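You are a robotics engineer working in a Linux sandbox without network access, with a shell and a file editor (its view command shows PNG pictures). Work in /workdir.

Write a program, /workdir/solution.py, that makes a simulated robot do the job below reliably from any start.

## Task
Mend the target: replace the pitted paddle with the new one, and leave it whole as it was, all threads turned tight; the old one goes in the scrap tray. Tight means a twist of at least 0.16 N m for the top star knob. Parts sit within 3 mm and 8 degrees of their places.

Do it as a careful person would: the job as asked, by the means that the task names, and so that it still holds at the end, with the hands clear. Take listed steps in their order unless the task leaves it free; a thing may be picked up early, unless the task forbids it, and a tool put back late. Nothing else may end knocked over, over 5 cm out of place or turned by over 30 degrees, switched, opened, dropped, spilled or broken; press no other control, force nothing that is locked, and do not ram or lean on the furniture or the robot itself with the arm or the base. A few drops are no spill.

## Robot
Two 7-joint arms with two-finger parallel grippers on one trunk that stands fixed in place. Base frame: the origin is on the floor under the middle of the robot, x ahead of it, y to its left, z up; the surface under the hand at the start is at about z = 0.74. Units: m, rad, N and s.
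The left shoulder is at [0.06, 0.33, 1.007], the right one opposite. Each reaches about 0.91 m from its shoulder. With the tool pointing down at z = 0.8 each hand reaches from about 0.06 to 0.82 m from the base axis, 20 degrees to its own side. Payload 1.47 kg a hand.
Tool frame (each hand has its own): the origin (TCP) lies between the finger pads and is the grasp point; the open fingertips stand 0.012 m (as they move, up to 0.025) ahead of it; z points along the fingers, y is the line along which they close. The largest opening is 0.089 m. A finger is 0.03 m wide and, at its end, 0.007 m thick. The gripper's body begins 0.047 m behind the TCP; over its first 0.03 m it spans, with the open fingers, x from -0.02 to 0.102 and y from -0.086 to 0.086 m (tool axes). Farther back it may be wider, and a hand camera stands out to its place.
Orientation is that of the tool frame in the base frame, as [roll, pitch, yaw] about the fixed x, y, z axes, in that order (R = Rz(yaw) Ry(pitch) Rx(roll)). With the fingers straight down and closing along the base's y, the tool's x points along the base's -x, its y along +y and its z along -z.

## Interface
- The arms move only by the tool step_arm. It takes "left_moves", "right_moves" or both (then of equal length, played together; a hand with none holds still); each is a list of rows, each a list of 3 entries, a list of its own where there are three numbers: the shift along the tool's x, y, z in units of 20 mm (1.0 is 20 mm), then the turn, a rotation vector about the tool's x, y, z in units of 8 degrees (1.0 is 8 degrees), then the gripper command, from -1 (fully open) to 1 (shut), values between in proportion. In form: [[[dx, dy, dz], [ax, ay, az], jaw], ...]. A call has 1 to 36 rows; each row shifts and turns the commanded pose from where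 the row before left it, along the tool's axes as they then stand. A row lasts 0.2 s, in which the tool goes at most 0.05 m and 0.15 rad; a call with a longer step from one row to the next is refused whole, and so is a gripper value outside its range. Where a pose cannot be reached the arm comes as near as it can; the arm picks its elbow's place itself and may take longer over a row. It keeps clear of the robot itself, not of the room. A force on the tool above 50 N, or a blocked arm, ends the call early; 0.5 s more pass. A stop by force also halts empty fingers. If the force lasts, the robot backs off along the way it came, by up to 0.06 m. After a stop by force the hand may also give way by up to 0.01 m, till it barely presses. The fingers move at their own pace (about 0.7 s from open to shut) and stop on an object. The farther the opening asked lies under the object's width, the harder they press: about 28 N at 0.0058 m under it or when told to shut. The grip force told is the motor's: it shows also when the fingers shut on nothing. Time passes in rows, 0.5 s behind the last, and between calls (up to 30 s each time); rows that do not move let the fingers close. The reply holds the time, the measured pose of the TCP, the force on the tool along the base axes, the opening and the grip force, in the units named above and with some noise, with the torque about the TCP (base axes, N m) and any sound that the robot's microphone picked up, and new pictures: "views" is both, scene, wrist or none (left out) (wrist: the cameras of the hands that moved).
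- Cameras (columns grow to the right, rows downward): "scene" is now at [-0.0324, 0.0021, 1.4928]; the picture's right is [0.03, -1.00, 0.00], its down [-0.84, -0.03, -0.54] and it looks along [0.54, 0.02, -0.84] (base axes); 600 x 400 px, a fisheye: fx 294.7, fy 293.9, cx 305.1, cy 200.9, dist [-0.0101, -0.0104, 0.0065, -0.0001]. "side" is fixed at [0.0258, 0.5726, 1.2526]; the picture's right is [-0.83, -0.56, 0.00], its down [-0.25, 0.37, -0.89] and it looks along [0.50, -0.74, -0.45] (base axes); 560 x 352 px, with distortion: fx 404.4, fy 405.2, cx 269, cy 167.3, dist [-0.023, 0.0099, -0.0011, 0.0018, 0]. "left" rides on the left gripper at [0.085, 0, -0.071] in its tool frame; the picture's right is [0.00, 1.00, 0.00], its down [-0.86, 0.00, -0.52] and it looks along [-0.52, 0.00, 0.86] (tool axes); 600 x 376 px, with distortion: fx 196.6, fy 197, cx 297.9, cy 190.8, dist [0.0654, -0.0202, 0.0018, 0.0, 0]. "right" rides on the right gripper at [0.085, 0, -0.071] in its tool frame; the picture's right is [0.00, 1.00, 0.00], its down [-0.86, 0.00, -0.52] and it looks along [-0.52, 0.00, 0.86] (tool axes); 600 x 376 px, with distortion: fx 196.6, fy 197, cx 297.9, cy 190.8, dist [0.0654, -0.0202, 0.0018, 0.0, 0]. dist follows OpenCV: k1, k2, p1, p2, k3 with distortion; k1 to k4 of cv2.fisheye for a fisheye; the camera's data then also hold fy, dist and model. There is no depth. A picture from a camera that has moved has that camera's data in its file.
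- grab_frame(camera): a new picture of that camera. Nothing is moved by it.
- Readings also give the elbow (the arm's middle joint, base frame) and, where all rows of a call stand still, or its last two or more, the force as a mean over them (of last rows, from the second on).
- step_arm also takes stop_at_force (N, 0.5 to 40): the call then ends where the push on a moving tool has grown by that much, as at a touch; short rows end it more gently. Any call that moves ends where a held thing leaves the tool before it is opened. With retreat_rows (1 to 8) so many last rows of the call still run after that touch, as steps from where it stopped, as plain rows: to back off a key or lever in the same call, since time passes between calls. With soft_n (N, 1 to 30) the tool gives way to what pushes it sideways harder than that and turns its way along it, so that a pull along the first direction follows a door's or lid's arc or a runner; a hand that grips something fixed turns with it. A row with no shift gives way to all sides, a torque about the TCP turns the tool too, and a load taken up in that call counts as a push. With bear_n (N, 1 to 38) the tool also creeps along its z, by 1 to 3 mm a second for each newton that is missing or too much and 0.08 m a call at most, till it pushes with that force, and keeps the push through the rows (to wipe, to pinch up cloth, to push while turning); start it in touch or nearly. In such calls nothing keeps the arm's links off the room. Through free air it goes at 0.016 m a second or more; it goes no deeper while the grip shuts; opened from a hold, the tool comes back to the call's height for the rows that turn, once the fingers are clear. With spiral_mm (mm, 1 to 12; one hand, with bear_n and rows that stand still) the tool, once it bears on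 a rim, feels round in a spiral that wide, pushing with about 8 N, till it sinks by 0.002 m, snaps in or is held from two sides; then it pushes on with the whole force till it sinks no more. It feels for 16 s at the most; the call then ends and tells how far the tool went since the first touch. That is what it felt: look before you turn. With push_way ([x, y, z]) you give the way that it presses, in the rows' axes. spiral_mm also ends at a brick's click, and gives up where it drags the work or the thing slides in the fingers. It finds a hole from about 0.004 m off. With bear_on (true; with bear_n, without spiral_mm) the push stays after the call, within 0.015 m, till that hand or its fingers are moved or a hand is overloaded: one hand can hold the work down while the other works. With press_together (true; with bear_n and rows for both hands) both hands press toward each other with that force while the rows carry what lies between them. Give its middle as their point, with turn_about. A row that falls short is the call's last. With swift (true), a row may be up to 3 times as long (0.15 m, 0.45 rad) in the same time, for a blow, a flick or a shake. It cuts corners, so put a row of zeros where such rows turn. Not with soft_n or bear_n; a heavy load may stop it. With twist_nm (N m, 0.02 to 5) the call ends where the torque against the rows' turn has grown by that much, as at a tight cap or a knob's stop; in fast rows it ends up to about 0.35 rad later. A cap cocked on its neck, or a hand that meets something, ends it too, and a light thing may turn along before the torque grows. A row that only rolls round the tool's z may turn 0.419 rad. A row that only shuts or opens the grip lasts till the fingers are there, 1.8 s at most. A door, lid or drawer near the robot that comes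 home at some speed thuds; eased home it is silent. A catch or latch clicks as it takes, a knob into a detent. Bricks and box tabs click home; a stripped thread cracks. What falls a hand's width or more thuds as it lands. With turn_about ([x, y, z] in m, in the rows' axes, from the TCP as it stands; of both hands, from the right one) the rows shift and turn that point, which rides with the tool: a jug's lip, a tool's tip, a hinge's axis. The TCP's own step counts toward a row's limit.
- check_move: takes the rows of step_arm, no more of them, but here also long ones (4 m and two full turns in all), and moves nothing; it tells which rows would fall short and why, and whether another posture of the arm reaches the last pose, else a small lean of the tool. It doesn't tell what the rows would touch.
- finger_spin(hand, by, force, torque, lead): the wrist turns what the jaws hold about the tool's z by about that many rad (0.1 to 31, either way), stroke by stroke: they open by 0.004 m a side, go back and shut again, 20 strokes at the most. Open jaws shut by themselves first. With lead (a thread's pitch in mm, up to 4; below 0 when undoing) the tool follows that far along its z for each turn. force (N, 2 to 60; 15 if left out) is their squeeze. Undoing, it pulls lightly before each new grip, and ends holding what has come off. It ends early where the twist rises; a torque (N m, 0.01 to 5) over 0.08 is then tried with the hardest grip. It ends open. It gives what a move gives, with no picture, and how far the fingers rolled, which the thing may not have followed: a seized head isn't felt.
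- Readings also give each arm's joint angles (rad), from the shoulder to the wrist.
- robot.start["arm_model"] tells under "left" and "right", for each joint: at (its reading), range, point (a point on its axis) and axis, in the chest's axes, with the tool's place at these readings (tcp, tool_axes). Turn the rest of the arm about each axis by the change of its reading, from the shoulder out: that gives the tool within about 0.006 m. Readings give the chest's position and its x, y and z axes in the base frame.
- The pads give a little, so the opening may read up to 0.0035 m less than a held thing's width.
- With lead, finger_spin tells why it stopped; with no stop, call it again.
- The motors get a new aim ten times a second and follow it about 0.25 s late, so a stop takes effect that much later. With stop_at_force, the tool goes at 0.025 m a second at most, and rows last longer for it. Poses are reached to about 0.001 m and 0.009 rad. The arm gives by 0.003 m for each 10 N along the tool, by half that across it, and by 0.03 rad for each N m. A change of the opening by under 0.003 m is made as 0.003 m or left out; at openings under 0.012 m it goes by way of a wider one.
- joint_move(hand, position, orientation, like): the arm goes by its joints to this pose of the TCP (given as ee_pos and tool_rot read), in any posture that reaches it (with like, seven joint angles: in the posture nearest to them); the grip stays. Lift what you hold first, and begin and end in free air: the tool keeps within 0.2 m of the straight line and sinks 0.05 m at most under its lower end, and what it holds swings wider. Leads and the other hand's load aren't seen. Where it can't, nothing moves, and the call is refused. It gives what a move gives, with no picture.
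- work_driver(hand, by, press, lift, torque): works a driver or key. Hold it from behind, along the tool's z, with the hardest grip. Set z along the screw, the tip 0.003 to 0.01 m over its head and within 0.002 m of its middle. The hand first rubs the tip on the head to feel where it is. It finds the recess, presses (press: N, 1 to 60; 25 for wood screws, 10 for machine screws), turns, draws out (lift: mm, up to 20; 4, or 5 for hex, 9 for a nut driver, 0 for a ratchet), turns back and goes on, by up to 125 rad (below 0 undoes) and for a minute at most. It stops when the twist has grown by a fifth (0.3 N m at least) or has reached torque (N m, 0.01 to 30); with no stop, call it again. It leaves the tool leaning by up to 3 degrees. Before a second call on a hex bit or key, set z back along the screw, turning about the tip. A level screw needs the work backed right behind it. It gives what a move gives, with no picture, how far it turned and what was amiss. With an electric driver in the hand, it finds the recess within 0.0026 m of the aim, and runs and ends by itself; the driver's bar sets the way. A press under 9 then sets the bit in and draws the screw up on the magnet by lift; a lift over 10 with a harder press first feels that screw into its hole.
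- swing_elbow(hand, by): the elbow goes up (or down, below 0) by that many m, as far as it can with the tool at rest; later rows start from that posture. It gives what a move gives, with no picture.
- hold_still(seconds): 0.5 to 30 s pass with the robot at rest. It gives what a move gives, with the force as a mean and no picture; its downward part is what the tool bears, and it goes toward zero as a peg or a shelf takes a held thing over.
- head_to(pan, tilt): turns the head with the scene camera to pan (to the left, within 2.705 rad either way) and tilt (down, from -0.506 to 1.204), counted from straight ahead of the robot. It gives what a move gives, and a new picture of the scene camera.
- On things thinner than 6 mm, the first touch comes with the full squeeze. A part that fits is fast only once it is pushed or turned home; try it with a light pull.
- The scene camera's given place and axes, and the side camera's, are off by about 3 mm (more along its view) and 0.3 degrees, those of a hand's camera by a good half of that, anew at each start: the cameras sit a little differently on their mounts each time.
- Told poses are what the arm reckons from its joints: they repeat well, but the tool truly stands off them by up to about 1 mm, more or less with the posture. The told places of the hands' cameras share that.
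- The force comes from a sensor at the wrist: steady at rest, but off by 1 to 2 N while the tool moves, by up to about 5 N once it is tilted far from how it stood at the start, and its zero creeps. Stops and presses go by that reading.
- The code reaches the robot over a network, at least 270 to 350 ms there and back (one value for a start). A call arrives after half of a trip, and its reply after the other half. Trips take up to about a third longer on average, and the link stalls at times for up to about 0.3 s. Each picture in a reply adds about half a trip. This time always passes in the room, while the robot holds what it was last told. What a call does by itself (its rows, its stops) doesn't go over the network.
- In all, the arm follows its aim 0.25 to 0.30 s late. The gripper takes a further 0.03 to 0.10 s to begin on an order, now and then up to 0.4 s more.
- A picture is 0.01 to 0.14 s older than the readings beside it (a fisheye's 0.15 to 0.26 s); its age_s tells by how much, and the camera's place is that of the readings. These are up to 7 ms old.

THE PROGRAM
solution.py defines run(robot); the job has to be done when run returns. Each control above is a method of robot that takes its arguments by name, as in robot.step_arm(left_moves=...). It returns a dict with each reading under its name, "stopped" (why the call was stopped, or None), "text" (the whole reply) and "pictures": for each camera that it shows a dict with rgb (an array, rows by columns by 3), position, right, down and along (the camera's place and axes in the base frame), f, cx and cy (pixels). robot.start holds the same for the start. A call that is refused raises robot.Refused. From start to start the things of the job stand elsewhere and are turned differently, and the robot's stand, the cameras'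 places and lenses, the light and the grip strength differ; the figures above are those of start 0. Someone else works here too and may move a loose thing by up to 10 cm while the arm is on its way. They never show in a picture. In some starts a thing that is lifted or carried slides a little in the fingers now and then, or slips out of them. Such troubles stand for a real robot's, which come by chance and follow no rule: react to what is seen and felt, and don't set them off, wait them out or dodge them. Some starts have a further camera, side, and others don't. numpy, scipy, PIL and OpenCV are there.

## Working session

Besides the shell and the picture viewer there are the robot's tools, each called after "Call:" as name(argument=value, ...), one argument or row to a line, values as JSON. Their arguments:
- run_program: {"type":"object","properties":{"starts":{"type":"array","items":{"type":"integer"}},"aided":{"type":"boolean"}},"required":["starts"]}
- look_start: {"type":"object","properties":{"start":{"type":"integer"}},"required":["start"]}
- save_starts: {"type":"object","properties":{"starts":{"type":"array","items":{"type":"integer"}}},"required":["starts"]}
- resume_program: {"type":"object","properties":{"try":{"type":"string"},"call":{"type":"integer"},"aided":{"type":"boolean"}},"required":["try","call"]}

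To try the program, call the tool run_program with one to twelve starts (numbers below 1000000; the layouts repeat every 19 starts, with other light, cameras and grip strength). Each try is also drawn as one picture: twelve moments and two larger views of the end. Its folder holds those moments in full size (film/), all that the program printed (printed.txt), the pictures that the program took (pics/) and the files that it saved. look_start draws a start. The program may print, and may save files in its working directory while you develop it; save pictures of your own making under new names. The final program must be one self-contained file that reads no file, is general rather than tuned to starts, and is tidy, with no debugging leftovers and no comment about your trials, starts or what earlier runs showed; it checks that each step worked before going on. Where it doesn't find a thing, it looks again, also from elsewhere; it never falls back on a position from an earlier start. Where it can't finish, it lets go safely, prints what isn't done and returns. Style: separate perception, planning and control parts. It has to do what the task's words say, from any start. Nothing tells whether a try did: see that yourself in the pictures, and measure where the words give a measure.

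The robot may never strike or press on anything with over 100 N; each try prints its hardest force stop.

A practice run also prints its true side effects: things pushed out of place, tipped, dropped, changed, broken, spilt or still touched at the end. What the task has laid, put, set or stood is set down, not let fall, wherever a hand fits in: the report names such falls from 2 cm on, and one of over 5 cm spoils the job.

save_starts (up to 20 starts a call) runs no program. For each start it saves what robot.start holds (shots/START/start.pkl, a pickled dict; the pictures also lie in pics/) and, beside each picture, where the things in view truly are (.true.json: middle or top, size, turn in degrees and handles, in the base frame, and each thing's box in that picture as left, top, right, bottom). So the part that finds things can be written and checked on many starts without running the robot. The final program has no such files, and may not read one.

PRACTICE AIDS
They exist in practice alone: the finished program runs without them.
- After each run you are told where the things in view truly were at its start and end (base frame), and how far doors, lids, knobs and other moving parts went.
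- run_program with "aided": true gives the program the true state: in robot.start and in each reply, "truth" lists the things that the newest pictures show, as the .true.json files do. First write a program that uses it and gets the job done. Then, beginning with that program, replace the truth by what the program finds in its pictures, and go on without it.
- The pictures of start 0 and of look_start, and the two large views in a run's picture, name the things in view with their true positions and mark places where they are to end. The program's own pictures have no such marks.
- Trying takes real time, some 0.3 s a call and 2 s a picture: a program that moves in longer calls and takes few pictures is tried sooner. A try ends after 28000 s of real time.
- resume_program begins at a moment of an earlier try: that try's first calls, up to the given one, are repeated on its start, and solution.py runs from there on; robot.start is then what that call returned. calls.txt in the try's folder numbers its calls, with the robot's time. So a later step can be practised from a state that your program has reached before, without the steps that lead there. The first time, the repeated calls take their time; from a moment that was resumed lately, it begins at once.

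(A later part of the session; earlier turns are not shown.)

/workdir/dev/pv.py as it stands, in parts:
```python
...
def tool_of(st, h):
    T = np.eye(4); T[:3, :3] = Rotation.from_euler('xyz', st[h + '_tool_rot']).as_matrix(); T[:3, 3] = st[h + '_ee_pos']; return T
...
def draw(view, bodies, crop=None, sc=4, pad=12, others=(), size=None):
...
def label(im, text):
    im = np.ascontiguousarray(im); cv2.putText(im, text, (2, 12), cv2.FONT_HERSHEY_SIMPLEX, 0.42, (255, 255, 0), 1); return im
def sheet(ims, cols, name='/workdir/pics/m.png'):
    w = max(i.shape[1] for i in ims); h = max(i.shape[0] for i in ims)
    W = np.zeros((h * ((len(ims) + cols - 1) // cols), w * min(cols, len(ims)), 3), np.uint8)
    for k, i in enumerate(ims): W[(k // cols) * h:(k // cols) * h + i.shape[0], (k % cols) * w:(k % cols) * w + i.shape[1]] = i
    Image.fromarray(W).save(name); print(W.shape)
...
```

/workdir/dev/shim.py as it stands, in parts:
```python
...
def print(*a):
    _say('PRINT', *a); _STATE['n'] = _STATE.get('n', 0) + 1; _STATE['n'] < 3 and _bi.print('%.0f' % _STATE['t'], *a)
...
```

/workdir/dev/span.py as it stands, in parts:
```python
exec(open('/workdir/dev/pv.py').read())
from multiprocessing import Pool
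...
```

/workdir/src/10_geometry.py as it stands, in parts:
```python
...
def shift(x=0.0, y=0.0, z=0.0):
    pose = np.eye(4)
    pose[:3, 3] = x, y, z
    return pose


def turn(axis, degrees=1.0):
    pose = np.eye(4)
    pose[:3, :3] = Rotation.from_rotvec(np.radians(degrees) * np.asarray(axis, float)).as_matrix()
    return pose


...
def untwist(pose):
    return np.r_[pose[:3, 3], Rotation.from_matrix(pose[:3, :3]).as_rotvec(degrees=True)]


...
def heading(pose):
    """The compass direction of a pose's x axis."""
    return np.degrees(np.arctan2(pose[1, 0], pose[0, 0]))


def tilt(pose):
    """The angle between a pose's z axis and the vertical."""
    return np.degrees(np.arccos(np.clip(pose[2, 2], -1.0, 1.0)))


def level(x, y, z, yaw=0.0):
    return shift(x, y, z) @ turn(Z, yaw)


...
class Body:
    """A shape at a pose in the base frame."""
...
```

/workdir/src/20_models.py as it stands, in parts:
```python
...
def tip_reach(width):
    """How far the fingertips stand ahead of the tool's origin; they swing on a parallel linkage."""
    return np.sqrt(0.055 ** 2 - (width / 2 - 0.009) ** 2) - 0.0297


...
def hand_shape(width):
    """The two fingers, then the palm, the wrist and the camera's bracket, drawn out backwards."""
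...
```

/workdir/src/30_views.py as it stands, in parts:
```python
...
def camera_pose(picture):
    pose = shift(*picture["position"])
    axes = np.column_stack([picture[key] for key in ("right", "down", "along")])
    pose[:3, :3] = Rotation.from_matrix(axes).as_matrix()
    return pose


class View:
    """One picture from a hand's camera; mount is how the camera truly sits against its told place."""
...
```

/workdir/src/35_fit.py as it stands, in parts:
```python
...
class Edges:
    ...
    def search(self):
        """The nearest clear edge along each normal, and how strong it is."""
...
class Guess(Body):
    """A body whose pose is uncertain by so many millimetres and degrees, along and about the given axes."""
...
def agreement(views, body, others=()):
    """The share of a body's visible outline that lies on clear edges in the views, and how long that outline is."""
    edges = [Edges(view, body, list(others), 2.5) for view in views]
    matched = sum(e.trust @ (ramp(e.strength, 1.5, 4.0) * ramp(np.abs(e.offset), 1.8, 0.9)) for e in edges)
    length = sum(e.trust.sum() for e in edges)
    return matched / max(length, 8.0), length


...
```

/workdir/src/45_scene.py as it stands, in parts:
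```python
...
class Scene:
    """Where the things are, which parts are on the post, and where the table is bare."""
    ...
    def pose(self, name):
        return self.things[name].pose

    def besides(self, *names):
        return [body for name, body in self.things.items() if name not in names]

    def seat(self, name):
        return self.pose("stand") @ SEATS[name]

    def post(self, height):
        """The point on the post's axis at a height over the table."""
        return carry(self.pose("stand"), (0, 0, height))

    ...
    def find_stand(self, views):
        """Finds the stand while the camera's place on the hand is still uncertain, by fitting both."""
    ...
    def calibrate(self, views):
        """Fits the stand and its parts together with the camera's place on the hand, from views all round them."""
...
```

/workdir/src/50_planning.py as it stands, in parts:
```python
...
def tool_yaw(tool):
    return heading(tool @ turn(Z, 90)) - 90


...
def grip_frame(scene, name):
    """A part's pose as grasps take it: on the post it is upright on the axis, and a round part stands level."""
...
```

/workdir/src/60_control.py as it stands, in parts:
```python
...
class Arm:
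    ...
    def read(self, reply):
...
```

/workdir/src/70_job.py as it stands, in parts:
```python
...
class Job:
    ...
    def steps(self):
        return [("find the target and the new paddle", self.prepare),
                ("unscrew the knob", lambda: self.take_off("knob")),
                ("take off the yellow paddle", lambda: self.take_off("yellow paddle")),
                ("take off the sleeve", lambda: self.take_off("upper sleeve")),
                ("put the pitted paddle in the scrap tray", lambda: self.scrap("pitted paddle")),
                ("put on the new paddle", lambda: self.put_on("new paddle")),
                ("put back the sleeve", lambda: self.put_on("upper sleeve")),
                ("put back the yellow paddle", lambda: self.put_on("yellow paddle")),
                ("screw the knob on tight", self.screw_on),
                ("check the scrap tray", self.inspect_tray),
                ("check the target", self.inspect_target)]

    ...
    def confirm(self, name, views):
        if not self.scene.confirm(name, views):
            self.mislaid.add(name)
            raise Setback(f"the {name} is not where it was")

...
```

```bash
cd /workdir && grep -h "grip_on knob" runs/0{2[5-9],3*}_start*/trace.txt | sed 's/ at \[[^]]*\]//' | awk '{ $1=""; print }' | python3 -c "
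import sys,re,numpy as np
rows=[]
for l in sys.stdin:
    m=re.search(r'change \[([^]]*)\] share ([\d.]+)(?: err \[([^]]*)\] yaw \S+ tilt ([\d.]+)/(\d+))?',l)
    if not m: print(l.strip()); continue
    c=np.array(m[1].split(),float)
    rows.append((c,float(m[2]),m[3],m[4],m[5]))
print(len(rows))
print('pitch hist',np.histogram([abs(r[0][4]) for r in rows],[0,1,2,3,4,5,7,10,30]))
for r in rows:
    if abs(r[0][4])>2.5 or abs(r[0][2])>2 or (r[4] and abs(float(r[3])-float(r[4]))>2.5): print(r)
"
```

```text
89
pitch hist (array([74, 14,  1,  0,  0,  0,  0,  0]), array([ 0,  1,  2,  3,  4,  5,  7, 10, 30]))
(array([ -0.5,  -1. ,   0.4,  -0.4,   2.6, -20.3]), 0.78, ' 0.1 -0.8 0.5', '2.6', '0')
(array([-1.6,  0.7,  2.9,  0. ,  1.3,  0.7]), 0.94, '1. 0.6 1.1', '7.0', '8')
```

```bash
cd /workdir && cat src/30_views.py src/35_fit.py
```

```text
# ============================================================================
# Perception: pictures and their colours
# ============================================================================

# Hue, its tolerance, and the least saturation of each coloured material.
HUES = {"red": (0.5, 5, 0.40), "orange": (16, 5, 0.42), "wood": (31.5, 4, 0.25),
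        "brass": (46, 11, 0.30), "yellow": (49.5, 7, 0.45)}


def ramp(values, zero, one):
    return np.clip((values - zero) / (one - zero), 0.0, 1.0)


def sample(image, pixels):
    """Bilinear samples of an image at an array of pixels."""
    flat = np.asarray(pixels, np.float32).reshape(-1, 2)
    count = len(flat)
    flat = np.vstack([flat, np.zeros((-count % 1024 or 1024, 2), np.float32)]).reshape(-1, 1024, 2)
    values = cv2.remap(image, flat, None, cv2.INTER_LINEAR)
    return values.reshape(-1, *image.shape[2:])[:count].reshape(*pixels.shape[:-1], *image.shape[2:])


def without_cast(rgb):
    """The picture balanced so that its commonest light colour is grey."""
    colours = rgb[::4, ::4].reshape(-1, 3)
    logs = np.log(colours[(colours.mean(1) > 50) & (colours.max(1) < 250)] + 4.0)
    chroma, cast = logs - logs.mean(1, keepdims=True), np.zeros(3)
    for width in (0.15, 0.1, 0.06, 0.04):
        weights = np.exp(-0.5 * np.sum((chroma - cast) ** 2, 1) / width ** 2) + 1e-12
        cast = weights @ chroma / weights.sum()
    return (rgb / np.exp(cast)).astype(np.float32)


def first_hit(bodies, eye, points):
    """Range and tint of what the eye meets first on its way through each point."""
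    ranges, tints = np.full(len(points), np.inf), np.full(len(points), "", dtype="U8")
    for body in bodies:
        back = inv(body.pose)
        origin = carry(back, eye)
        rays = unit(carry(back, points) - origin)
        near = np.linalg.norm(np.cross(rays, body.shape.middle - origin), axis=1) < body.shape.radius
        if near.any():
            reach, tint = body.shape.cast(origin, rays[near])
            closer = reach < ranges[near]
            index = np.flatnonzero(near)[closer]
            ranges[index], tints[index] = reach[closer], tint[closer]
    return ranges, tints


def camera_pose(picture):
    pose = shift(*picture["position"])
    axes = np.column_stack([picture[key] for key in ("right", "down", "along")])
    pose[:3, :3] = Rotation.from_matrix(axes).as_matrix()
    return pose


class View:
    """One picture from a hand's camera; mount is how the camera truly sits against its told place."""

    def __init__(self, picture, mount, hand):
        self.rgb = without_cast(np.asarray(picture["rgb"], np.float32))
        self.told = camera_pose(picture)
        self.pose = self.told @ mount
        self.focal = np.array([picture["f"], picture.get("fy", picture["f"])])
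        self.centre = np.array([picture["cx"], picture["cy"]])
        self.dist = np.r_[np.asarray(picture.get("dist", []), float), np.zeros(5)]
        self.hands, self.likenesses = [hand], {}
        self.rgb *= 128 / self.table_brightness()
        self.smooth = cv2.GaussianBlur(np.dstack([self.rgb, 400 * (self.rgb.mean(2) / 255) ** 2]), (0, 0), 0.6)

    @property
    def eye(self):
        return self.pose[:3, 3]

    def stretch(self, r):
        """How much the lens scales a ray that runs r off its axis for each unit along it."""
        k = self.dist
        return 1 + r * r * (k[0] + r * r * (k[1] + r * r * k[4]))

    def project(self, points):
        """Pixels of points in the base frame; points that the camera cannot see land far outside."""
        local = carry(inv(self.pose), points)
        depth = np.maximum(local[..., 2], 1e-6)
        x, y = local[..., 0] / depth, local[..., 1] / depth
        r = np.clip(np.hypot(x, y), 1e-9, 100)
        scale, (p, q) = self.stretch(r), self.dist[2:4]
        u = x * scale + 2 * p * x * y + q * (r * r + 2 * x * x)
        v = y * scale + 2 * q * x * y + p * (r * r + 2 * y * y)
        return np.where((r < 1.75)[..., None], np.stack([u, v], -1) * self.focal + self.centre, -1000.0)

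    def inside(self, pixels, margin=2):
        rows, columns = self.rgb.shape[:2]
        return np.all((pixels > margin) & (pixels < np.array([columns, rows]) - 1 - margin), -1)

    def table_brightness(self):
        pixels = self.project(np.mgrid[0.25:0.65:0.01, -0.5:0.3:0.01, TABLE:TABLE:1j].reshape(3, -1).T)
        colours = sample(self.rgb, pixels[self.inside(pixels)])
        grey = colours.mean(1)[np.ptp(colours, axis=1) < 0.15 * colours.mean(1)]
        if len(grey) < 30:
            grey = self.rgb.mean(2)
        return np.median(grey[grey > 0.6 * np.percentile(grey, 80)])

    def likeness(self, tint):
        """For each pixel, from 0 to 1, how much it looks like that material."""
        if tint not in self.likenesses:
            self.likenesses[tint] = self.classify(tint)
        return self.likenesses[tint]

    def classify(self, tint):
        rgb = self.smooth[..., :3]
        red, green, blue = np.moveaxis(rgb, 2, 0)
        value = rgb.max(2) / 128
        saturation = np.ptp(rgb, axis=2) / (rgb.max(2) + 8)
        if tint == "black":
            return ramp(value, 0.68, 0.55) * ramp(saturation, 0.3, 0.2)
        if tint == "table":
            steepness = ndimage.gaussian_gradient_magnitude(value, 1.0)
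            return (ramp(value, 0.55, 0.65) * ramp(value, 1.55, 1.4) * ramp(saturation, 0.17, 0.11)
                    * ramp(steepness, 0.03, 0.018))
        hue, tolerance, least = HUES[tint]
        off = np.abs(np.degrees(np.arctan2(3 ** 0.5 * (green - blue), 2 * red - green - blue)) - hue)
        return ramp(off, 1.6 * tolerance, tolerance) * ramp(saturation, 0.6 * least, least)

    def clear_of(self, bodies):
        """1 where the picture shows neither the hand nor one of the bodies, else 0."""
        rows, columns = self.rgb.shape[:2]
        flat = (np.mgrid[1:rows:3, 1:columns:3][::-1].transpose(1, 2, 0) - self.centre) / self.focal
        radii = np.linspace(1e-6, 1.75, 100)
        seen = np.linalg.norm(flat, axis=2, keepdims=True) + 1e-9
        rays = np.dstack([flat / seen * np.interp(seen, radii * self.stretch(radii), radii), np.ones_like(seen)])
        ranges, _ = first_hit(self.hands + list(bodies), self.eye, carry(self.pose, rays.reshape(-1, 3)))
        clear = np.isinf(ranges).reshape(seen.shape[:2]).astype(np.float32)
        return cv2.erode(cv2.resize(clear, (columns, rows), interpolation=cv2.INTER_NEAREST), np.ones((7, 7)))


# ============================================================================
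# Perception: shapes fitted to the edges in the pictures
# ============================================================================

# For each tint, the mix of red, green, blue and linear brightness in which it stands out from what is around it.
CONTRAST = {"orange": (1, -1, 0, 0), "red": (1, -1, 0, 0), "yellow": (0.3, 0.7, -1, 0), "brass": (0.7, 0.3, -1, 0),
            "wood": (1, 0, -1, 0), "black": (0, 0, 0, -1), "bore": (0, 0, 0, -1),
            "steel": (0.33, 0.34, 0.33, 0), "white": (0.33, 0.34, 0.33, 0)}
AGAINST = {(tint, "red"): (0, 1, -1, 0) for tint in ("orange", "yellow", "brass")}
EITHER_WAY = ("steel", "white")
NUDGES = np.array([1e-4] * 3 + [0.02] * 3)


class Edges:
    """The visible outline of one body in one view, and where the picture shows it."""

    def __init__(self, view, body, others, span):
        eye, pixel = view.eye, 1.0 / view.focal[0]
        local, outward, tint = body.shape.outline(carry(inv(body.pose), eye), 2.0 * pixel)
        points, outward = carry(body.pose, local), outward @ body.pose[:3, :3].T
        distance = np.linalg.norm(points - eye, axis=1)
        step = outward * (distance * pixel)[:, None]
        keep = view.inside(view.project(points), span + 2)
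        tint, points, distance, step = (a[keep] for a in (tint, points, distance, step))
        bodies = [body] + others + view.hands
        _, inner = first_hit(bodies, eye, points - 0.3 * step)
        behind, outer = first_hit(bodies, eye, points + 1.2 * step)
        front, _ = first_hit(bodies, eye, points)
        keep = (inner == tint) & (outer != tint) & (behind > distance - 0.004) & (front > distance - 0.004)
        keep &= (tint != "black") | (outer != "hand")
        self.points, self.tint, step = points[keep], tint[keep], step[keep]
        self.mix = np.array([AGAINST.get(pair, CONTRAST[pair[0]]) for pair in zip(self.tint, outer[keep])])
        pixels = view.project(self.points)
        along = view.project(self.points + np.cross(step, unit(self.points - eye))) - pixels
        self.normal = unit(along[:, ::-1] * (1, -1))
        self.normal *= np.sign(np.sum(self.normal * (view.project(self.points + step) - pixels), 1))[:, None]
        self.view, self.pixels, self.span = view, pixels, span
        self.offset, self.strength = self.search() if len(pixels) else (np.zeros(0), np.zeros(0))

    def search(self):
        """The nearest clear edge along each normal, and how strong it is."""
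        at = np.arange(-np.ceil(self.span) - 1.0, np.ceil(self.span) + 1.01, 0.5)
        line = self.pixels[:, None] + at[:, None] * self.normal[:, None]
        side = (self.normal[:, ::-1] * (1, -1))[:, None]
        colours = sum(sample(self.view.smooth, line + k * side) for k in (-0.8, 0.0, 0.8)) / 3
        profile = np.einsum("nkc,nc->nk", colours, self.mix)
        slope, at = profile[:, :-2] - profile[:, 2:], at[2:-2]
        slope = np.where(np.isin(self.tint, EITHER_WAY)[:, None], np.abs(slope), slope)
        left, middle, right = slope[:, :-2], slope[:, 1:-1], slope[:, 2:]
        peaks = np.where((middle >= left) & (middle > right), middle, 0.0)
        best = np.argmax(peaks * np.exp(-0.5 * (at / (0.7 * self.span)) ** 2), 1)
        rows = np.arange(len(best))
        a, b, c = left[rows, best], middle[rows, best], right[rows, best]
        fine = np.clip(0.25 * (a - c) / np.minimum(a - 2 * b + c, -1e-6), -0.25, 0.25)
        return at[best] + fine, np.maximum(peaks[rows, best], 0.0)

    @property
    def trust(self):
        return np.where(np.isin(self.tint, EITHER_WAY), 0.25, 1.0)

    @property
    def weight(self):
        clear = self.strength ** 2 / (self.strength ** 2 + 6.0 ** 2)
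        return self.trust * clear / (1 + (self.offset / max(0.35 * self.span, 0.5)) ** 2)

    def slopes(self, frame):
        """How the outline's pixels move along their normals as the body moves along and about a frame's axes."""
        moved = [carry(frame @ twist(nudge) @ inv(frame), self.points) for nudge in np.diag(NUDGES)]
        return np.sum((self.view.project(np.array(moved)) - self.pixels) * self.normal, 2).T / NUDGES


class Guess(Body):
    """A body whose pose is uncertain by so many millimetres and degrees, along and about the given axes."""

    def __init__(self, shape, pose, spread, axes=np.eye(4)):
        super().__init__(shape, pose)
        self.first, self.frame = pose, axes.copy()
        self.frame[:3, 3] = pose[:3, 3]
        self.spread = np.array(spread, float) * [1e-3, 1e-3, 1e-3, 1, 1, 1]
        self.moved = np.zeros(6)

    def move(self, step):
        self.moved += step
        self.pose = self.frame @ twist(self.moved) @ inv(self.frame) @ self.first


def fit(views, guesses, others=(), spans=(6, 4, 3, 2, 1.5, 1.5), mount=None):
    """Moves the guesses till their outlines lie on the views' edges.

    With mount, a guess of the camera's place on its hand, the views' cameras are moved along with it."""
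    unknowns = list(guesses) + ([mount] if mount else [])
    stiffness = np.concatenate([guess.spread for guess in unknowns]) ** -2.0
    for span in spans:
        matrix, pull = np.diag(stiffness), -stiffness * np.concatenate([guess.moved for guess in unknowns])
        for view in views:
            for index, guess in enumerate(guesses):
                edges = Edges(view, guess, [g for g in guesses if g is not guess] + list(others), span)
                slopes = np.zeros((len(edges.offset), len(stiffness)))
                frame = shift(*guess.place - guess.frame[:3, 3]) @ guess.frame
                slopes[:, 6 * index:6 * index + 6] = edges.slopes(frame)
                if mount:
                    slopes[:, -6:] = -edges.slopes(view.pose)
                matrix += slopes.T @ (slopes * edges.weight[:, None])
                pull += slopes.T @ (edges.offset * edges.weight)
        for guess, step in zip(unknowns, np.linalg.solve(matrix, pull).reshape(-1, 6)):
            guess.move(step)
        for view in views if mount else ():
            view.pose = view.told @ mount.pose


def agreement(views, body, others=()):
    """The share of a body's visible outline that lies on clear edges in the views, and how long that outline is."""
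    edges = [Edges(view, body, list(others), 2.5) for view in views]
    matched = sum(e.trust @ (ramp(e.strength, 1.5, 4.0) * ramp(np.abs(e.offset), 1.8, 0.9)) for e in edges)
    length = sum(e.trust.sum() for e in edges)
    return matched / max(length, 8.0), length


def colour_match(views, body, mark, others):
    """How much of a body's coloured mark, where it is in sight, has its colour in the views."""
    tint, shades = mark.tints[0], []
    points = carry(body.pose, np.vstack([p.middle + 0.7 * (p.skin(mark.radius / 6) - p.middle) for p in mark.prisms]))
    for view in views:
        pixels = view.project(points)
        own, seen = first_hit([body], view.eye, points)
        front, _ = first_hit(list(others) + view.hands, view.eye, points)
        shades += sample(view.likeness(tint), pixels[view.inside(pixels) & (seen == tint) & (own < front)]).tolist()
    return np.mean(shades) if shades else 0.0
```

```bash
cd /workdir && cat > dev/k214.py <<'E'
exec(open('/workdir/dev/pv.py').read())
D='/workdir/runs/034_start214/pics/'
def pic(n, c='right'):
    p=json.load(open(D+'%03d_%s.json'%(n,c))); p['rgb']=np.array(Image.open(D+'%03d_%s.png'%(n,c)).convert('RGB')); return p
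LENS=np.eye(4); LENS[:3,3]=(0.085,0,-0.071)
a=np.radians(31.0)
s0=pickle.load(open('/workdir/shots/0/start.pkl','rb'))
LENS=inv(tool_of(s0,'right'))@camera_pose(s0['pictures']['right'])
def V(n, w, mount=np.eye(4)):
    p=pic(n); tool=camera_pose(p)@inv(LENS); v=View(p,mount,Body(hand_shape(w),tool)); v.tool=tool; return v
sc=Scene()
views=[V(n,0.089) for n in (4,7,10,12)]
print(sc.find_stand(views), sc.calibrate([V(n,0.089) for n in (15,17,20)]), untwist(sc.mount)*[1e3,1e3,1e3,1,1,1], sc.post(0))
sc.put('new paddle', sc.seat('new paddle')); sc.put('pitted paddle', level(0.48,0.14,0.76))
sc.put('knob', level(0.5,0,0.754))
v243,v245=V(243,0.052,sc.mount),V(245,0.052,sc.mount)
print('tool245', v245.tool[:3,3], tool_yaw(v245.tool))
sc.put('knob', level(*v245.tool[:2,3],0.754, 0))
print(sc.confirm('knob',[v243]), sc.confirm('knob',[v243,v245]), sc.pose('knob')[:3,3], heading(sc.pose('knob')), tilt(sc.pose('knob')))
kp=grip_frame(sc,'knob')
local=turn(Z, tool_yaw(v245.tool)-heading(kp))@shift(0,0,KNOB_HALF-(KNOB_HALF+0.003)+tip_reach(0.0336))@DOWN
print('rel yaw', tool_yaw(v245.tool)-heading(kp))
grip=inv(local)
v=V(253,0.033,sc.mount)
sc.put('knob', v.tool@grip)
E
cat > /tmp/a.py <<'E'
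exec(open('/workdir/dev/k214.py').read())
ims=[]
for pitch,sunk,sp in ((0,0,0.2),(0,0,3),(0,0.004,3),(10,0,3),(-10,0,3)):
    start = v.tool @ shift(*grip[:3, 3] + sunk * Z) @ turn(Y, pitch) @ shift(*-grip[:3, 3]) @ grip
    for phase in (0,20,40):
        g=Guess(KINDS['knob'].shape,start@turn(Z,phase),(2,0.6,3,0.5,sp,3),v.tool)
        fit([v],[g],sc.besides('knob'),(5,4,3,2,1.5,1.5))
        sh=agreement([v],g,sc.besides('knob'))
        r=inv(v.tool)@g.pose
        print(pitch,sunk,sp,phase,sh, np.r_[(r - grip)[:3, 3] * 1000, untwist(r @ inv(grip))[3:]].round(1))
        ims.append(label(draw(v,[g],crop=(260,195,340,275),sc=4),'%d %g %g %d: %.2f'%(pitch,sunk,sp,phase,sh[0])))
sheet(ims[:12],3)
E
python3 /tmp/a.py
```

```text
True True [-0.524 -0.082 -0.535 -0.007  0.057  0.047] [ 0.62  -0.068  0.74 ]
tool245 [ 0.497 -0.056  0.836] -222.8990255224492
True True [ 0.495 -0.058  0.754] 32.170833315313395 0.7888164787631927
rel yaw -255.06985883776258
0 0 0.2 0 (np.float64(0.7182335665507864), np.float64(76.0)) [ 0.4  1.   0.3  0.1  0.  -0.4]
0 0 0.2 20 (np.float64(0.4381822727693584), np.float64(68.0)) [  0.2  -0.2   0.   -0.1  -0.  -15.4]
0 0 0.2 40 (np.float64(0.3184130379949121), np.float64(77.0)) [ -0.4  -0.4  -0.4  -0.   -0.  -41.5]
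0 0 3 0 (np.float64(0.7209587528307418), np.float64(77.0)) [ 0.6  1.   0.1  0.1  0.3 -0.3]
0 0 3 20 (np.float64(0.43301059536649494), np.float64(69.0)) [  0.6  -0.3  -0.4  -0.5   2.2 -15.3]
0 0 3 40 (np.float64(0.3588431945471981), np.float64(78.0)) [  0.4  -0.4  -0.7  -0.4   1.4 -42.6]
0 0.004 3 0 (np.float64(0.7232635616141023), np.float64(76.0)) [ 1.   0.9 -0.2  0.2  1.5  0. ]
0 0.004 3 20 (np.float64(0.40081453228352226), np.float64(71.0)) [  3.3   0.3  -0.3  -0.3   1.4 -20.1]
0 0.004 3 40 (np.float64(0.3386159313465605), np.float64(76.0)) [  2.4   0.2   1.6  -0.3   0.9 -41.6]
10 0 3 0 (np.float64(0.7542427148980116), np.float64(74.0)) [ 4.   1.  -3.  -0.   8.4  1.7]
10 0 3 20 (np.float64(0.45892362419504834), np.float64(70.0)) [  3.1  -0.1  -2.7  -2.2   8.9 -15. ]
10 0 3 40 (np.float64(0.3982035460528529), np.float64(80.0)) [  2.3   0.   -1.9  -3.2   9.7 -43.7]
-10 0 3 0 (np.float64(0.7379500154043853), np.float64(78.0)) [-1.2  0.9  1.6 -0.  -6.2 -1.6]
-10 0 3 20 (np.float64(0.30952407681268157), np.float64(73.0)) [  1.3  -0.3  -0.9   1.8  -9.7 -18.6]
-10 0 3 40 (np.float64(0.2955378168834417), np.float64(76.0)) [  1.6   0.   -1.9   3.7 -10.  -38.8]
(1280, 960, 3)
```

View /workdir/pics/m.png

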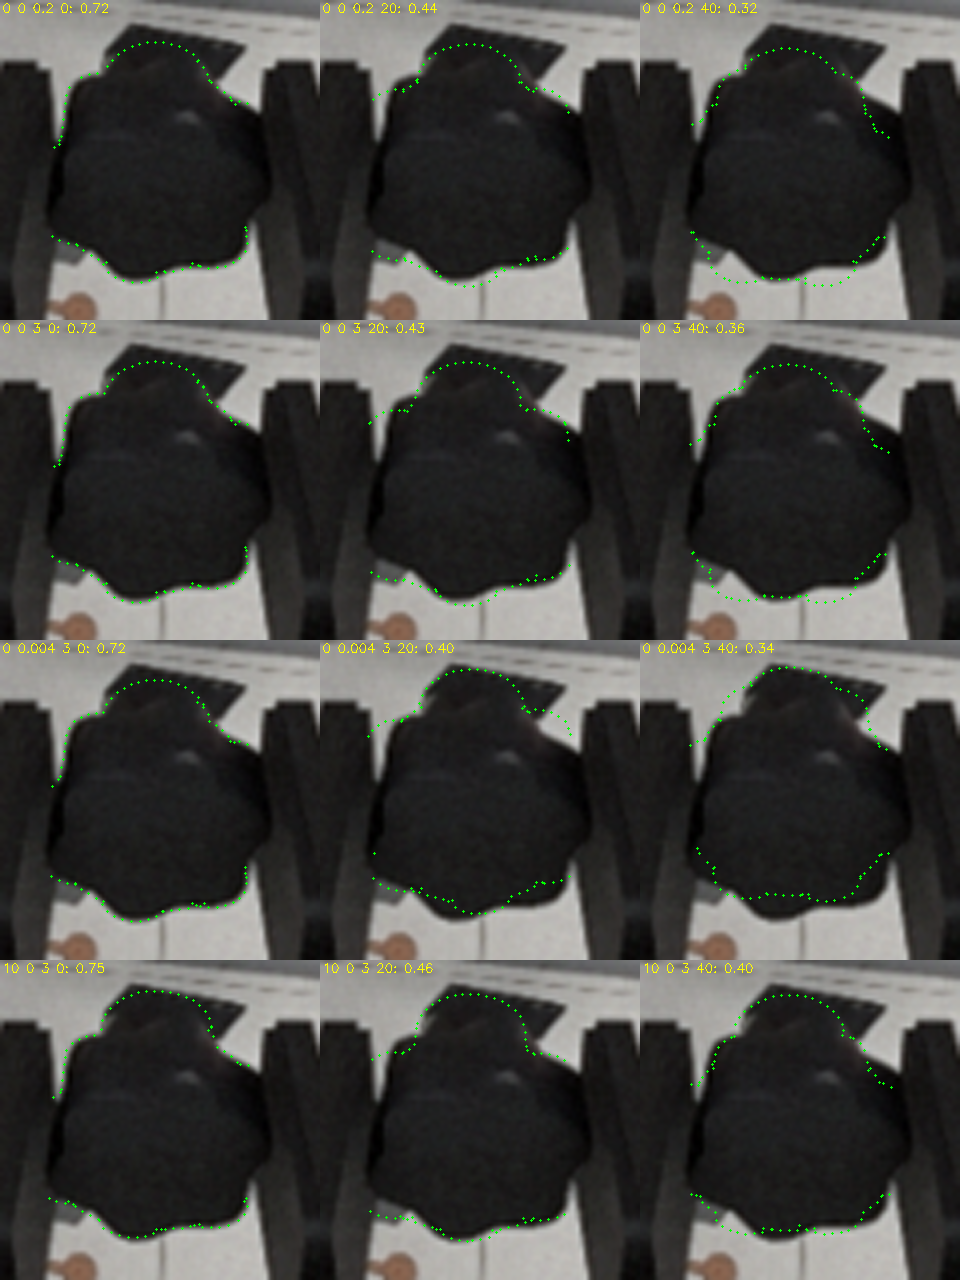

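```bash
cd /workdir && cat > solution.py <<'E'
import numpy as np
from scipy.spatial.transform import Rotation
def show(r, tag):
    print(tag, r['time_s'], r['right_ee_pos'], r['right_tool_rot'], 'F', r['right_contact_force'], 'T', r['right_ft_torque'], 'w', r['right_grip_width'], (r.get('stopped') or '')[:70])
def truth(robot):
    r = robot.grab_frame(camera='right')
    for t in r.get('truth', []):
        if any(k in t['name'] for k in ('knob', 'stand')): print('   ', t['name'], t['centre'], t['yaw'], t['tilt'])
def run(robot):
    print(robot.start['text'][-400:])
    show(robot.start, 'start')
    truth(robot)
    r = robot.start
    for f in (3, 3, 6, 9):
        R = Rotation.from_euler('xyz', r['right_tool_rot']).as_matrix()
        d = (R.T @ np.array([0, 0, 0.002]) / 0.02).tolist()
        r = robot.step_arm(right_moves=[[d, [0, 0, 0], 1.0]] * 8, stop_at_force=f)
        show(r, 'pull %d' % f); truth(robot)
        if not r['stopped']: break
E
```

```text
(no output)
```

Call:
resume_program(
  try="034_start214",
  call=222,
  aided=true,
)

```text
start 214: the program ran to its end; ended at 530 s after 3 calls; force stops 0; side effects: tree knob is still touched; picture: runs/037_start214/film.png
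truly, at the start (base frame, m): target stand middle [0.621, -0.069, 0.826], turned -98.0 degrees; white paddle middle [0.615, -0.109, 0.789], turned -98.0 degrees; brass sleeve middle [0.621, -0.069, 0.813], turned -98.0 degrees; new paddle middle [0.453, -0.145, 0.759], turned 136.0 degrees; brass sleeve middle [0.621, -0.069, 0.861], turned -98.0 degrees; yellow paddle middle [0.615, -0.109, 0.884], turned -98.0 degrees; top star knob middle [0.621, -0.069, 0.914], turned -98.0 degrees; pitted paddle middle [0.626, -0.029, 0.836], turned 82.0 degrees; scrap tray top [0.485, 0.14, 0.744], turned -90.0 degrees; wooden peg block middle [0.49, -0.27, 0.765], turned -90.0 degrees
truly, at the end (base frame, m): target stand middle [0.621, -0.069, 0.826], turned -98.0 degrees; white paddle middle [0.615, -0.109, 0.789], turned -98.0 degrees; brass sleeve middle [0.62, -0.069, 0.813], turned -98.0 degrees; new paddle middle [0.625, -0.029, 0.836], turned 83.0 degrees; brass sleeve middle [0.621, -0.069, 0.861], turned 31.0 degrees; yellow paddle middle [0.616, -0.109, 0.884], turned -97.0 degrees; top star knob middle [0.618, -0.069, 0.939], turned -155.0 degrees; pitted paddle middle [0.486, 0.143, 0.763], turned 48.0 degrees; scrap tray top [0.485, 0.14, 0.744], turned -90.0 degrees; target leaflet middle [0.832, -0.134, 0.873], turned -87.0 degrees; wooden peg block middle [0.49, -0.27, 0.765], turned -90.0 degrees; scrap tray middle [0.485, 0.14, 0.755], turned -90.0 degrees; mop box middle [0.495, -0.43, 0.748], turned -86.0 degrees
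elbow: [0.2111, -0.2639, 1.255]
right joints allow a turn about the tool's z of: [6.283, -0.349]
chest position: [0.0001, -0.0, 1.0071]
chest axes: [[1.0, 0.0, -0.0001], [0.0, 1.0, 0.0], [0.0001, 0.0, 1.0]]
head pan, tilt: [-0.346, 0.853]
stopped in row 2 (right hand): the force on the tool changed by as much as was asked; the commanded pose now lies on the row's line, as far along as the tool got
start 525.7 [0.618, -0.0695, 0.9446] [3.141, 0.135, -2.964] F [4.5, 1.0, -0.6] T [0.06, -0.04, 0.01] w 0.0328 stopped in row 2 (right hand): the force on the tool changed by as muc
    target stand [0.621, -0.069, 0.826] -98.0 0
    top star knob [0.619, -0.069, 0.923] -155.0 7
pull 3 528.8 [0.6164, -0.0694, 0.9613] [-3.141, 0.131, -2.962] F [0.1, -0.4, -0.3] T [0.05, 0.0, 0.01] w 0.0328 
    target stand [0.621, -0.069, 0.826] -98.0 0
    top star knob [0.618, -0.069, 0.939] -155.0 6
```

```bash
cd /workdir && cat > solution.py <<'E'
import numpy as np
from scipy.spatial.transform import Rotation
def show(r, tag):
    print(tag, r['time_s'], r['right_ee_pos'], r['right_tool_rot'], 'F', r['right_contact_force'], 'T', r['right_ft_torque'], 'w', r['right_grip_width'], (r.get('stopped') or '')[:90])
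def truth(robot):
    r = robot.grab_frame(camera='right')
    for t in r.get('truth', []):
        if any(k in t['name'] for k in ('knob', 'stand')): print('   ', t['name'], t['centre'], t['yaw'], t['tilt'])
def run(robot):
    show(robot.start, 'start')
    truth(robot)
    r = robot.start
    def rows(n, dz, deg, jaw=1.0):
        R = Rotation.from_euler('xyz', r['right_tool_rot']).as_matrix()
        return [[(R.T @ np.array([0, 0, dz]) / 0.02).tolist(), (R.T @ np.array([0, 0, deg]) / 8).tolist(), jaw]] * n
    for k in range(3):
        r = robot.step_arm(right_moves=rows(2, 0, 3)); show(r, 'ccw'); truth(robot)
    for f in (3, 6):
        r = robot.step_arm(right_moves=rows(5, 0.0015, 0), stop_at_force=f)
        show(r, 'pull %d' % f); truth(robot)
        if not r['stopped']: break
E
```

```text
(no output)
```

Call:
resume_program(
  try="034_start214",
  call=238,
  aided=true,
)

```text
start 214: the program ran to its end; ended at 567 s after 11 calls; force stops 0; side effects: tree knob is still touched; picture: runs/038_start214/film.png
truly, at the start (base frame, m): target stand middle [0.621, -0.069, 0.826], turned -98.0 degrees; white paddle middle [0.615, -0.109, 0.789], turned -98.0 degrees; brass sleeve middle [0.621, -0.069, 0.813], turned -98.0 degrees; new paddle middle [0.453, -0.145, 0.759], turned 136.0 degrees; brass sleeve middle [0.621, -0.069, 0.861], turned -98.0 degrees; yellow paddle middle [0.615, -0.109, 0.884], turned -98.0 degrees; top star knob middle [0.621, -0.069, 0.914], turned -98.0 degrees; pitted paddle middle [0.626, -0.029, 0.836], turned 82.0 degrees; scrap tray top [0.485, 0.14, 0.744], turned -90.0 degrees; wooden peg block middle [0.49, -0.27, 0.765], turned -90.0 degrees
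truly, at the end (base frame, m): target stand middle [0.621, -0.07, 0.826], turned -96.0 degrees; white paddle middle [0.616, -0.11, 0.789], turned -97.0 degrees; brass sleeve middle [0.621, -0.07, 0.813], turned -96.0 degrees; new paddle middle [0.625, -0.03, 0.836], turned 84.0 degrees; brass sleeve middle [0.621, -0.07, 0.861], turned 32.0 degrees; yellow paddle middle [0.617, -0.11, 0.884], turned -96.0 degrees; top star knob middle [0.621, -0.07, 0.922], turned -151.0 degrees; pitted paddle middle [0.486, 0.143, 0.763], turned 48.0 degrees; scrap tray top [0.485, 0.14, 0.744], turned -90.0 degrees; target leaflet middle [0.832, -0.134, 0.873], turned -87.0 degrees; wooden peg block middle [0.49, -0.27, 0.765], turned -90.0 degrees; scrap tray middle [0.485, 0.14, 0.755], turned -90.0 degrees; mop box middle [0.495, -0.43, 0.748], turned -86.0 degrees
start 556.4 [0.6206, -0.0687, 0.9447] [-3.138, 0.0, -1.573] F [-2.7, -0.6, 2.1] T [-0.02, 0.06, -0.02] w 0.0335 
    target stand [0.621, -0.069, 0.826] -98.0 0
    top star knob [0.621, -0.069, 0.922] -155.0 0
ccw 558.3 [0.6204, -0.068, 0.9447] [3.141, 0.002, -1.485] F [-2.2, 0.1, 2.2] T [0.05, 0.19, -0.47] w 0.0335 
    target stand [0.621, -0.069, 0.826] -98.0 0
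    top star knob [0.621, -0.069, 0.922] -152.0 0
ccw 560.1 [0.6201, -0.0665, 0.9448] [3.14, 0.0, -1.377] F [-3.5, 1.3, 2.4] T [0.05, 0.27, -0.48] w 0.0328 
    target stand [0.621, -0.069, 0.826] -98.0 0
    top star knob [0.621, -0.069, 0.922] -152.0 0
ccw 562.0 [0.6202, -0.0674, 0.9443] [3.141, 0.004, -1.281] F [-2.9, 1.5, 2.2] T [0.08, 0.02, -0.65] w 0.0331 
    target stand [0.621, -0.07, 0.826] -97.0 0
    top star knob [0.621, -0.07, 0.922] -151.0 0
pull 3 564.2 [0.6202, -0.0676, 0.9443] [3.14, 0.003, -1.276] F [-3.3, -0.2, 0.9] T [0.04, -0.02, -0.26] w 0.0331 stopped in row 4 (right hand): the force on the tool changed by as much as was asked; the 
    target stand [0.621, -0.07, 0.826] -96.0 0
    top star knob [0.621, -0.07, 0.922] -151.0 0
pull 6 566.6 [0.6206, -0.0678, 0.9443] [3.14, 0.002, -1.265] F [0.2, -0.1, 0.2] T [0.04, 0.09, 0.01] w 0.0331 stopped in row 5 (right hand): the force on the tool changed by as much as was asked; the 
    target stand [0.621, -0.07, 0.826] -96.0 0
    top star knob [0.621, -0.07, 0.922] -151.0 0
```

```bash
cd /workdir && cat > /tmp/g.py <<'E'
import sys,re,glob,numpy as np
rows=[]
for f in sorted(glob.glob('/workdir/runs/0*_start*/trace.txt')):
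    if int(f.split('/')[-2][:3])<22: continue
    for l in open(f):
        if 'grip_on' not in l: continue
        m=re.search(r'grip_on ([a-z ]+?) change \[([^]]*)\] share ([\d.]+).*?(?:err \[([^]]*)\] yaw \S+ tilt ([\d.]+)/(\d+))?$',l.strip())
        if not m: print(f.split('/')[-2],l.strip()); continue
        rows.append((f.split('/')[-2],l.split()[0],m[1],np.array(m[2].split(),float),float(m[3]),None if m[4] is None else np.array(m[4].split(),float),m[5],m[6]))
for name in sorted({r[2] for r in rows}):
    R=[r for r in rows if r[2]==name]
    print(name,len(R),'share hist',np.histogram([r[4] for r in R],[0,.5,.6,.7,.75,.8,.85,.9,1.01])[0])
for r in rows:
    if r[4]<0.75 or abs(r[3][4])>4 or np.abs(r[3][[0,2]]).max()>3: print(*r)
E
python3 /tmp/g.py | cut -c1-170 | head -90
```

```text
knob 124 share hist [ 0  1  2  2 10 19 20 70]
new paddle 86 share hist [ 0  0  1  0  0  0  0 85]
pitted paddle 68 share hist [ 0  0  0  0  0  1  1 66]
upper sleeve 121 share hist [ 0  3  2  1  8 17 42 48]
yellow paddle 126 share hist [  0   0   0   0   0   0   0 126]
022_start46 588.4 knob [-3.1 -0.   0.1 -0.1 -0.2  1. ] 0.91 [0.7 1.1 0.8] 6.6 10
022_start55 201.4 yellow paddle [ 1.4  1.  -1.6  0.1 -4.5  0.7] 0.95 [ 1.3  0.6 -1.8] 2.4 5
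023_start44 692.7 knob [ 1.5 -0.8 -1.5 -0.   0.7 -0.4] 0.66 [ 0.8 -0.5 -0.1] 0.9 0
023_start55 207.4 yellow paddle [ 0.8  1.2 -0.5 -0.1 -5.3  0.6] 0.95 [ 0.5  0.2 -0.9] 1.8 1
023_start55 380.0 upper sleeve [ 0.4  0.8  1.   0.  -4.7  1.4] 0.89 [-0.6  1.7 -1.5] 11.9 10
024_start2 299.9 new paddle [ -0.3   0.2   0.6  -0.4 -12.4   1.6] 0.96 [-0.8  0.8  0.4] 12.7 14
024_start22 164.0 knob [ -0.7   0.3   0.2  -0.2   1.2 -20. ] 0.74 [-0.1  0.  -0. ] 1.1 0
024_start23 305.9 pitted paddle [-1.3  0.1  0.4  1.  -4.9 -1.9] 0.86 [-1.1  0.2  0.4] 2.3 1
024_start38 200.9 yellow paddle [-1.  -1.3 -0.1  0.3 -4.7  0.4] 0.93 [-0.6 -1.6 -1.7] 2.5 5
024_start5 163.6 knob [  1.8   0.4  -0.6  -1.1   6.1 -19.7] 0.78 [-1.7  0.4  2. ] 6.0 0
024_start5 433.5 knob [ 3.6  0.6 -0.5  0.   1.9  0.1] 0.8 [-1.7  0.1  0.6] 2.3 1
024_start55 430.3 upper sleeve [-3.2  0.7 -0.2  0.   7.2 -0.1] 0.83 [ 3.3  1.1 -3.9] 7.4 0
027_start61 266.3 pitted paddle [-0.4  0.7  0.3  0.3 -4.1  0.3] 0.95 [ 0.7  1.5 -2.4] 2.8 5
027_start63 227.8 upper sleeve [ 3.2  0.8 -1.7  0.   2.7 -0. ] 0.82 [-0.7 -0.7  3.3] 2.9 2
027_start63 323.0 new paddle [ 2.2  0.5 -2.7  0.1 -4.2  0.4] 0.99 [-0.9  0.6  0.2] 89.9 90
027_start63 530.6 knob [ 1.2  0.5 -1.   0.   0.6 -0.2] 0.74 [0.4 0.9 0.1] 0.5 0
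027_start69 361.8 upper sleeve [-0.5 -1.2 -0.1 -0.1  9.5  0.5] 0.6 [ 1.7 -0.8 -1.9] 9.7 1
027_start71 237.5 upper sleeve [ 0.5 -0.4  0.6 -0.  -0.4  0. ] 0.58 [-0.2 -1.1 -1.1] 0.4 0
029_start58 404.1 new paddle [-0.3 -0.6  5.2  0.  -0.7 -0.6] 0.65 [-2.1  3.7 -4.1] 89.9 90
031_start78 298.8 new paddle [-1.7 -0.1 -0.6 -0.7 -5.7 -0.7] 0.96 [ 1.5  0.3 -1.1] 5.9 5
031_start80 318.7 new paddle [ 1.6  1.1 -0.2  0.   5.9  0.5] 0.96 [-0.5  1.5  5. ] 5.8 1
031_start81 347.1 upper sleeve [ 0.4 -0.  -3.1 -0.   1.4 -0. ] 0.91 [ 0.5 -0.3  0.2] 1.5 0
031_start81 387.3 yellow paddle [ 0.4 -0.1 -1.1  0.1 -5.8 -0.7] 0.98 [ 1.6  0.2 -0.3] 5.6 5
031_start83 394.0 upper sleeve [ 0.   1.  -1.3 -0.   1.4  0.4] 0.73 [-1.3  1.3 -0.8] 1.2 1
031_start84 433.6 yellow paddle [-0.4 -0.5  0.4 -0.1  4.4 -0.7] 0.96 [-0.5 -1.   4.4] 4.5 2
031_start90 493.5 yellow paddle [ 0.8  0.1 -1.6  0.   5.5 -0.8] 0.95 [-0.9  0.3  2.2] 5.4 1
031_start93 205.8 yellow paddle [-1.8 -0.8 -0.2  0.1 -4.1  0.3] 0.95 [ 0.1 -2.9 -0.9] 2.9 4
032_start113 322.6 new paddle [ 3.1  0.8 -0.  -0.2  0.  -0.1] 0.98 [-0.6  0.7 -0.9] 0.3 0
032_start115 239.3 upper sleeve [ 3.9  1.  -2.5 -0.  11.8 -0. ] 0.51 [-0.9  3.1  3.3] 11.8 0
032_start118 210.2 yellow paddle [-0.3  0.1 -0.2  0.  -4.1  0.4] 0.97 [ 0.8 -0.2  0.1] 2.8 2
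032_start120 494.0 knob [-0.2  0.5  0.4  0.   0.3 -1.3] 0.64 [ 1.9  0.1 -1. ] 0.3 1
032_start126 201.9 yellow paddle [-1.4 -0.2 -1.2  0.1 -4.3  0.2] 0.97 [ 0.4 -1.1 -1.3] 2.7 5
032_start126 393.1 upper sleeve [ 0.3 -0.1 -2.7  0.   0.6 -0.1] 0.6 [ 3.1 -0.2 -2.8] 0.4 0
035_start210 329.0 new paddle [ 1.8  0.4 -1.1  0.  -4.1 -0.1] 0.99 [-0.7  0.9  1.3] 90.2 89
035_start214 166.8 knob [  1.8   0.9   0.2  -0.2   0.7 -34.6] 0.58 [-0.4  0.   1.5] 0.6 0
035_start223 235.6 upper sleeve [ 0.8 -0.4  1.9 -0.  -0.4  0. ] 0.59 [-0.9  0.6  1.3] 0.5 0
035_start223 437.0 upper sleeve [ 1.8 -0.5 -3.9  0.   2.4 -0. ] 0.93 [ 1.1 -1.1 -0.4] 2.2 0
```

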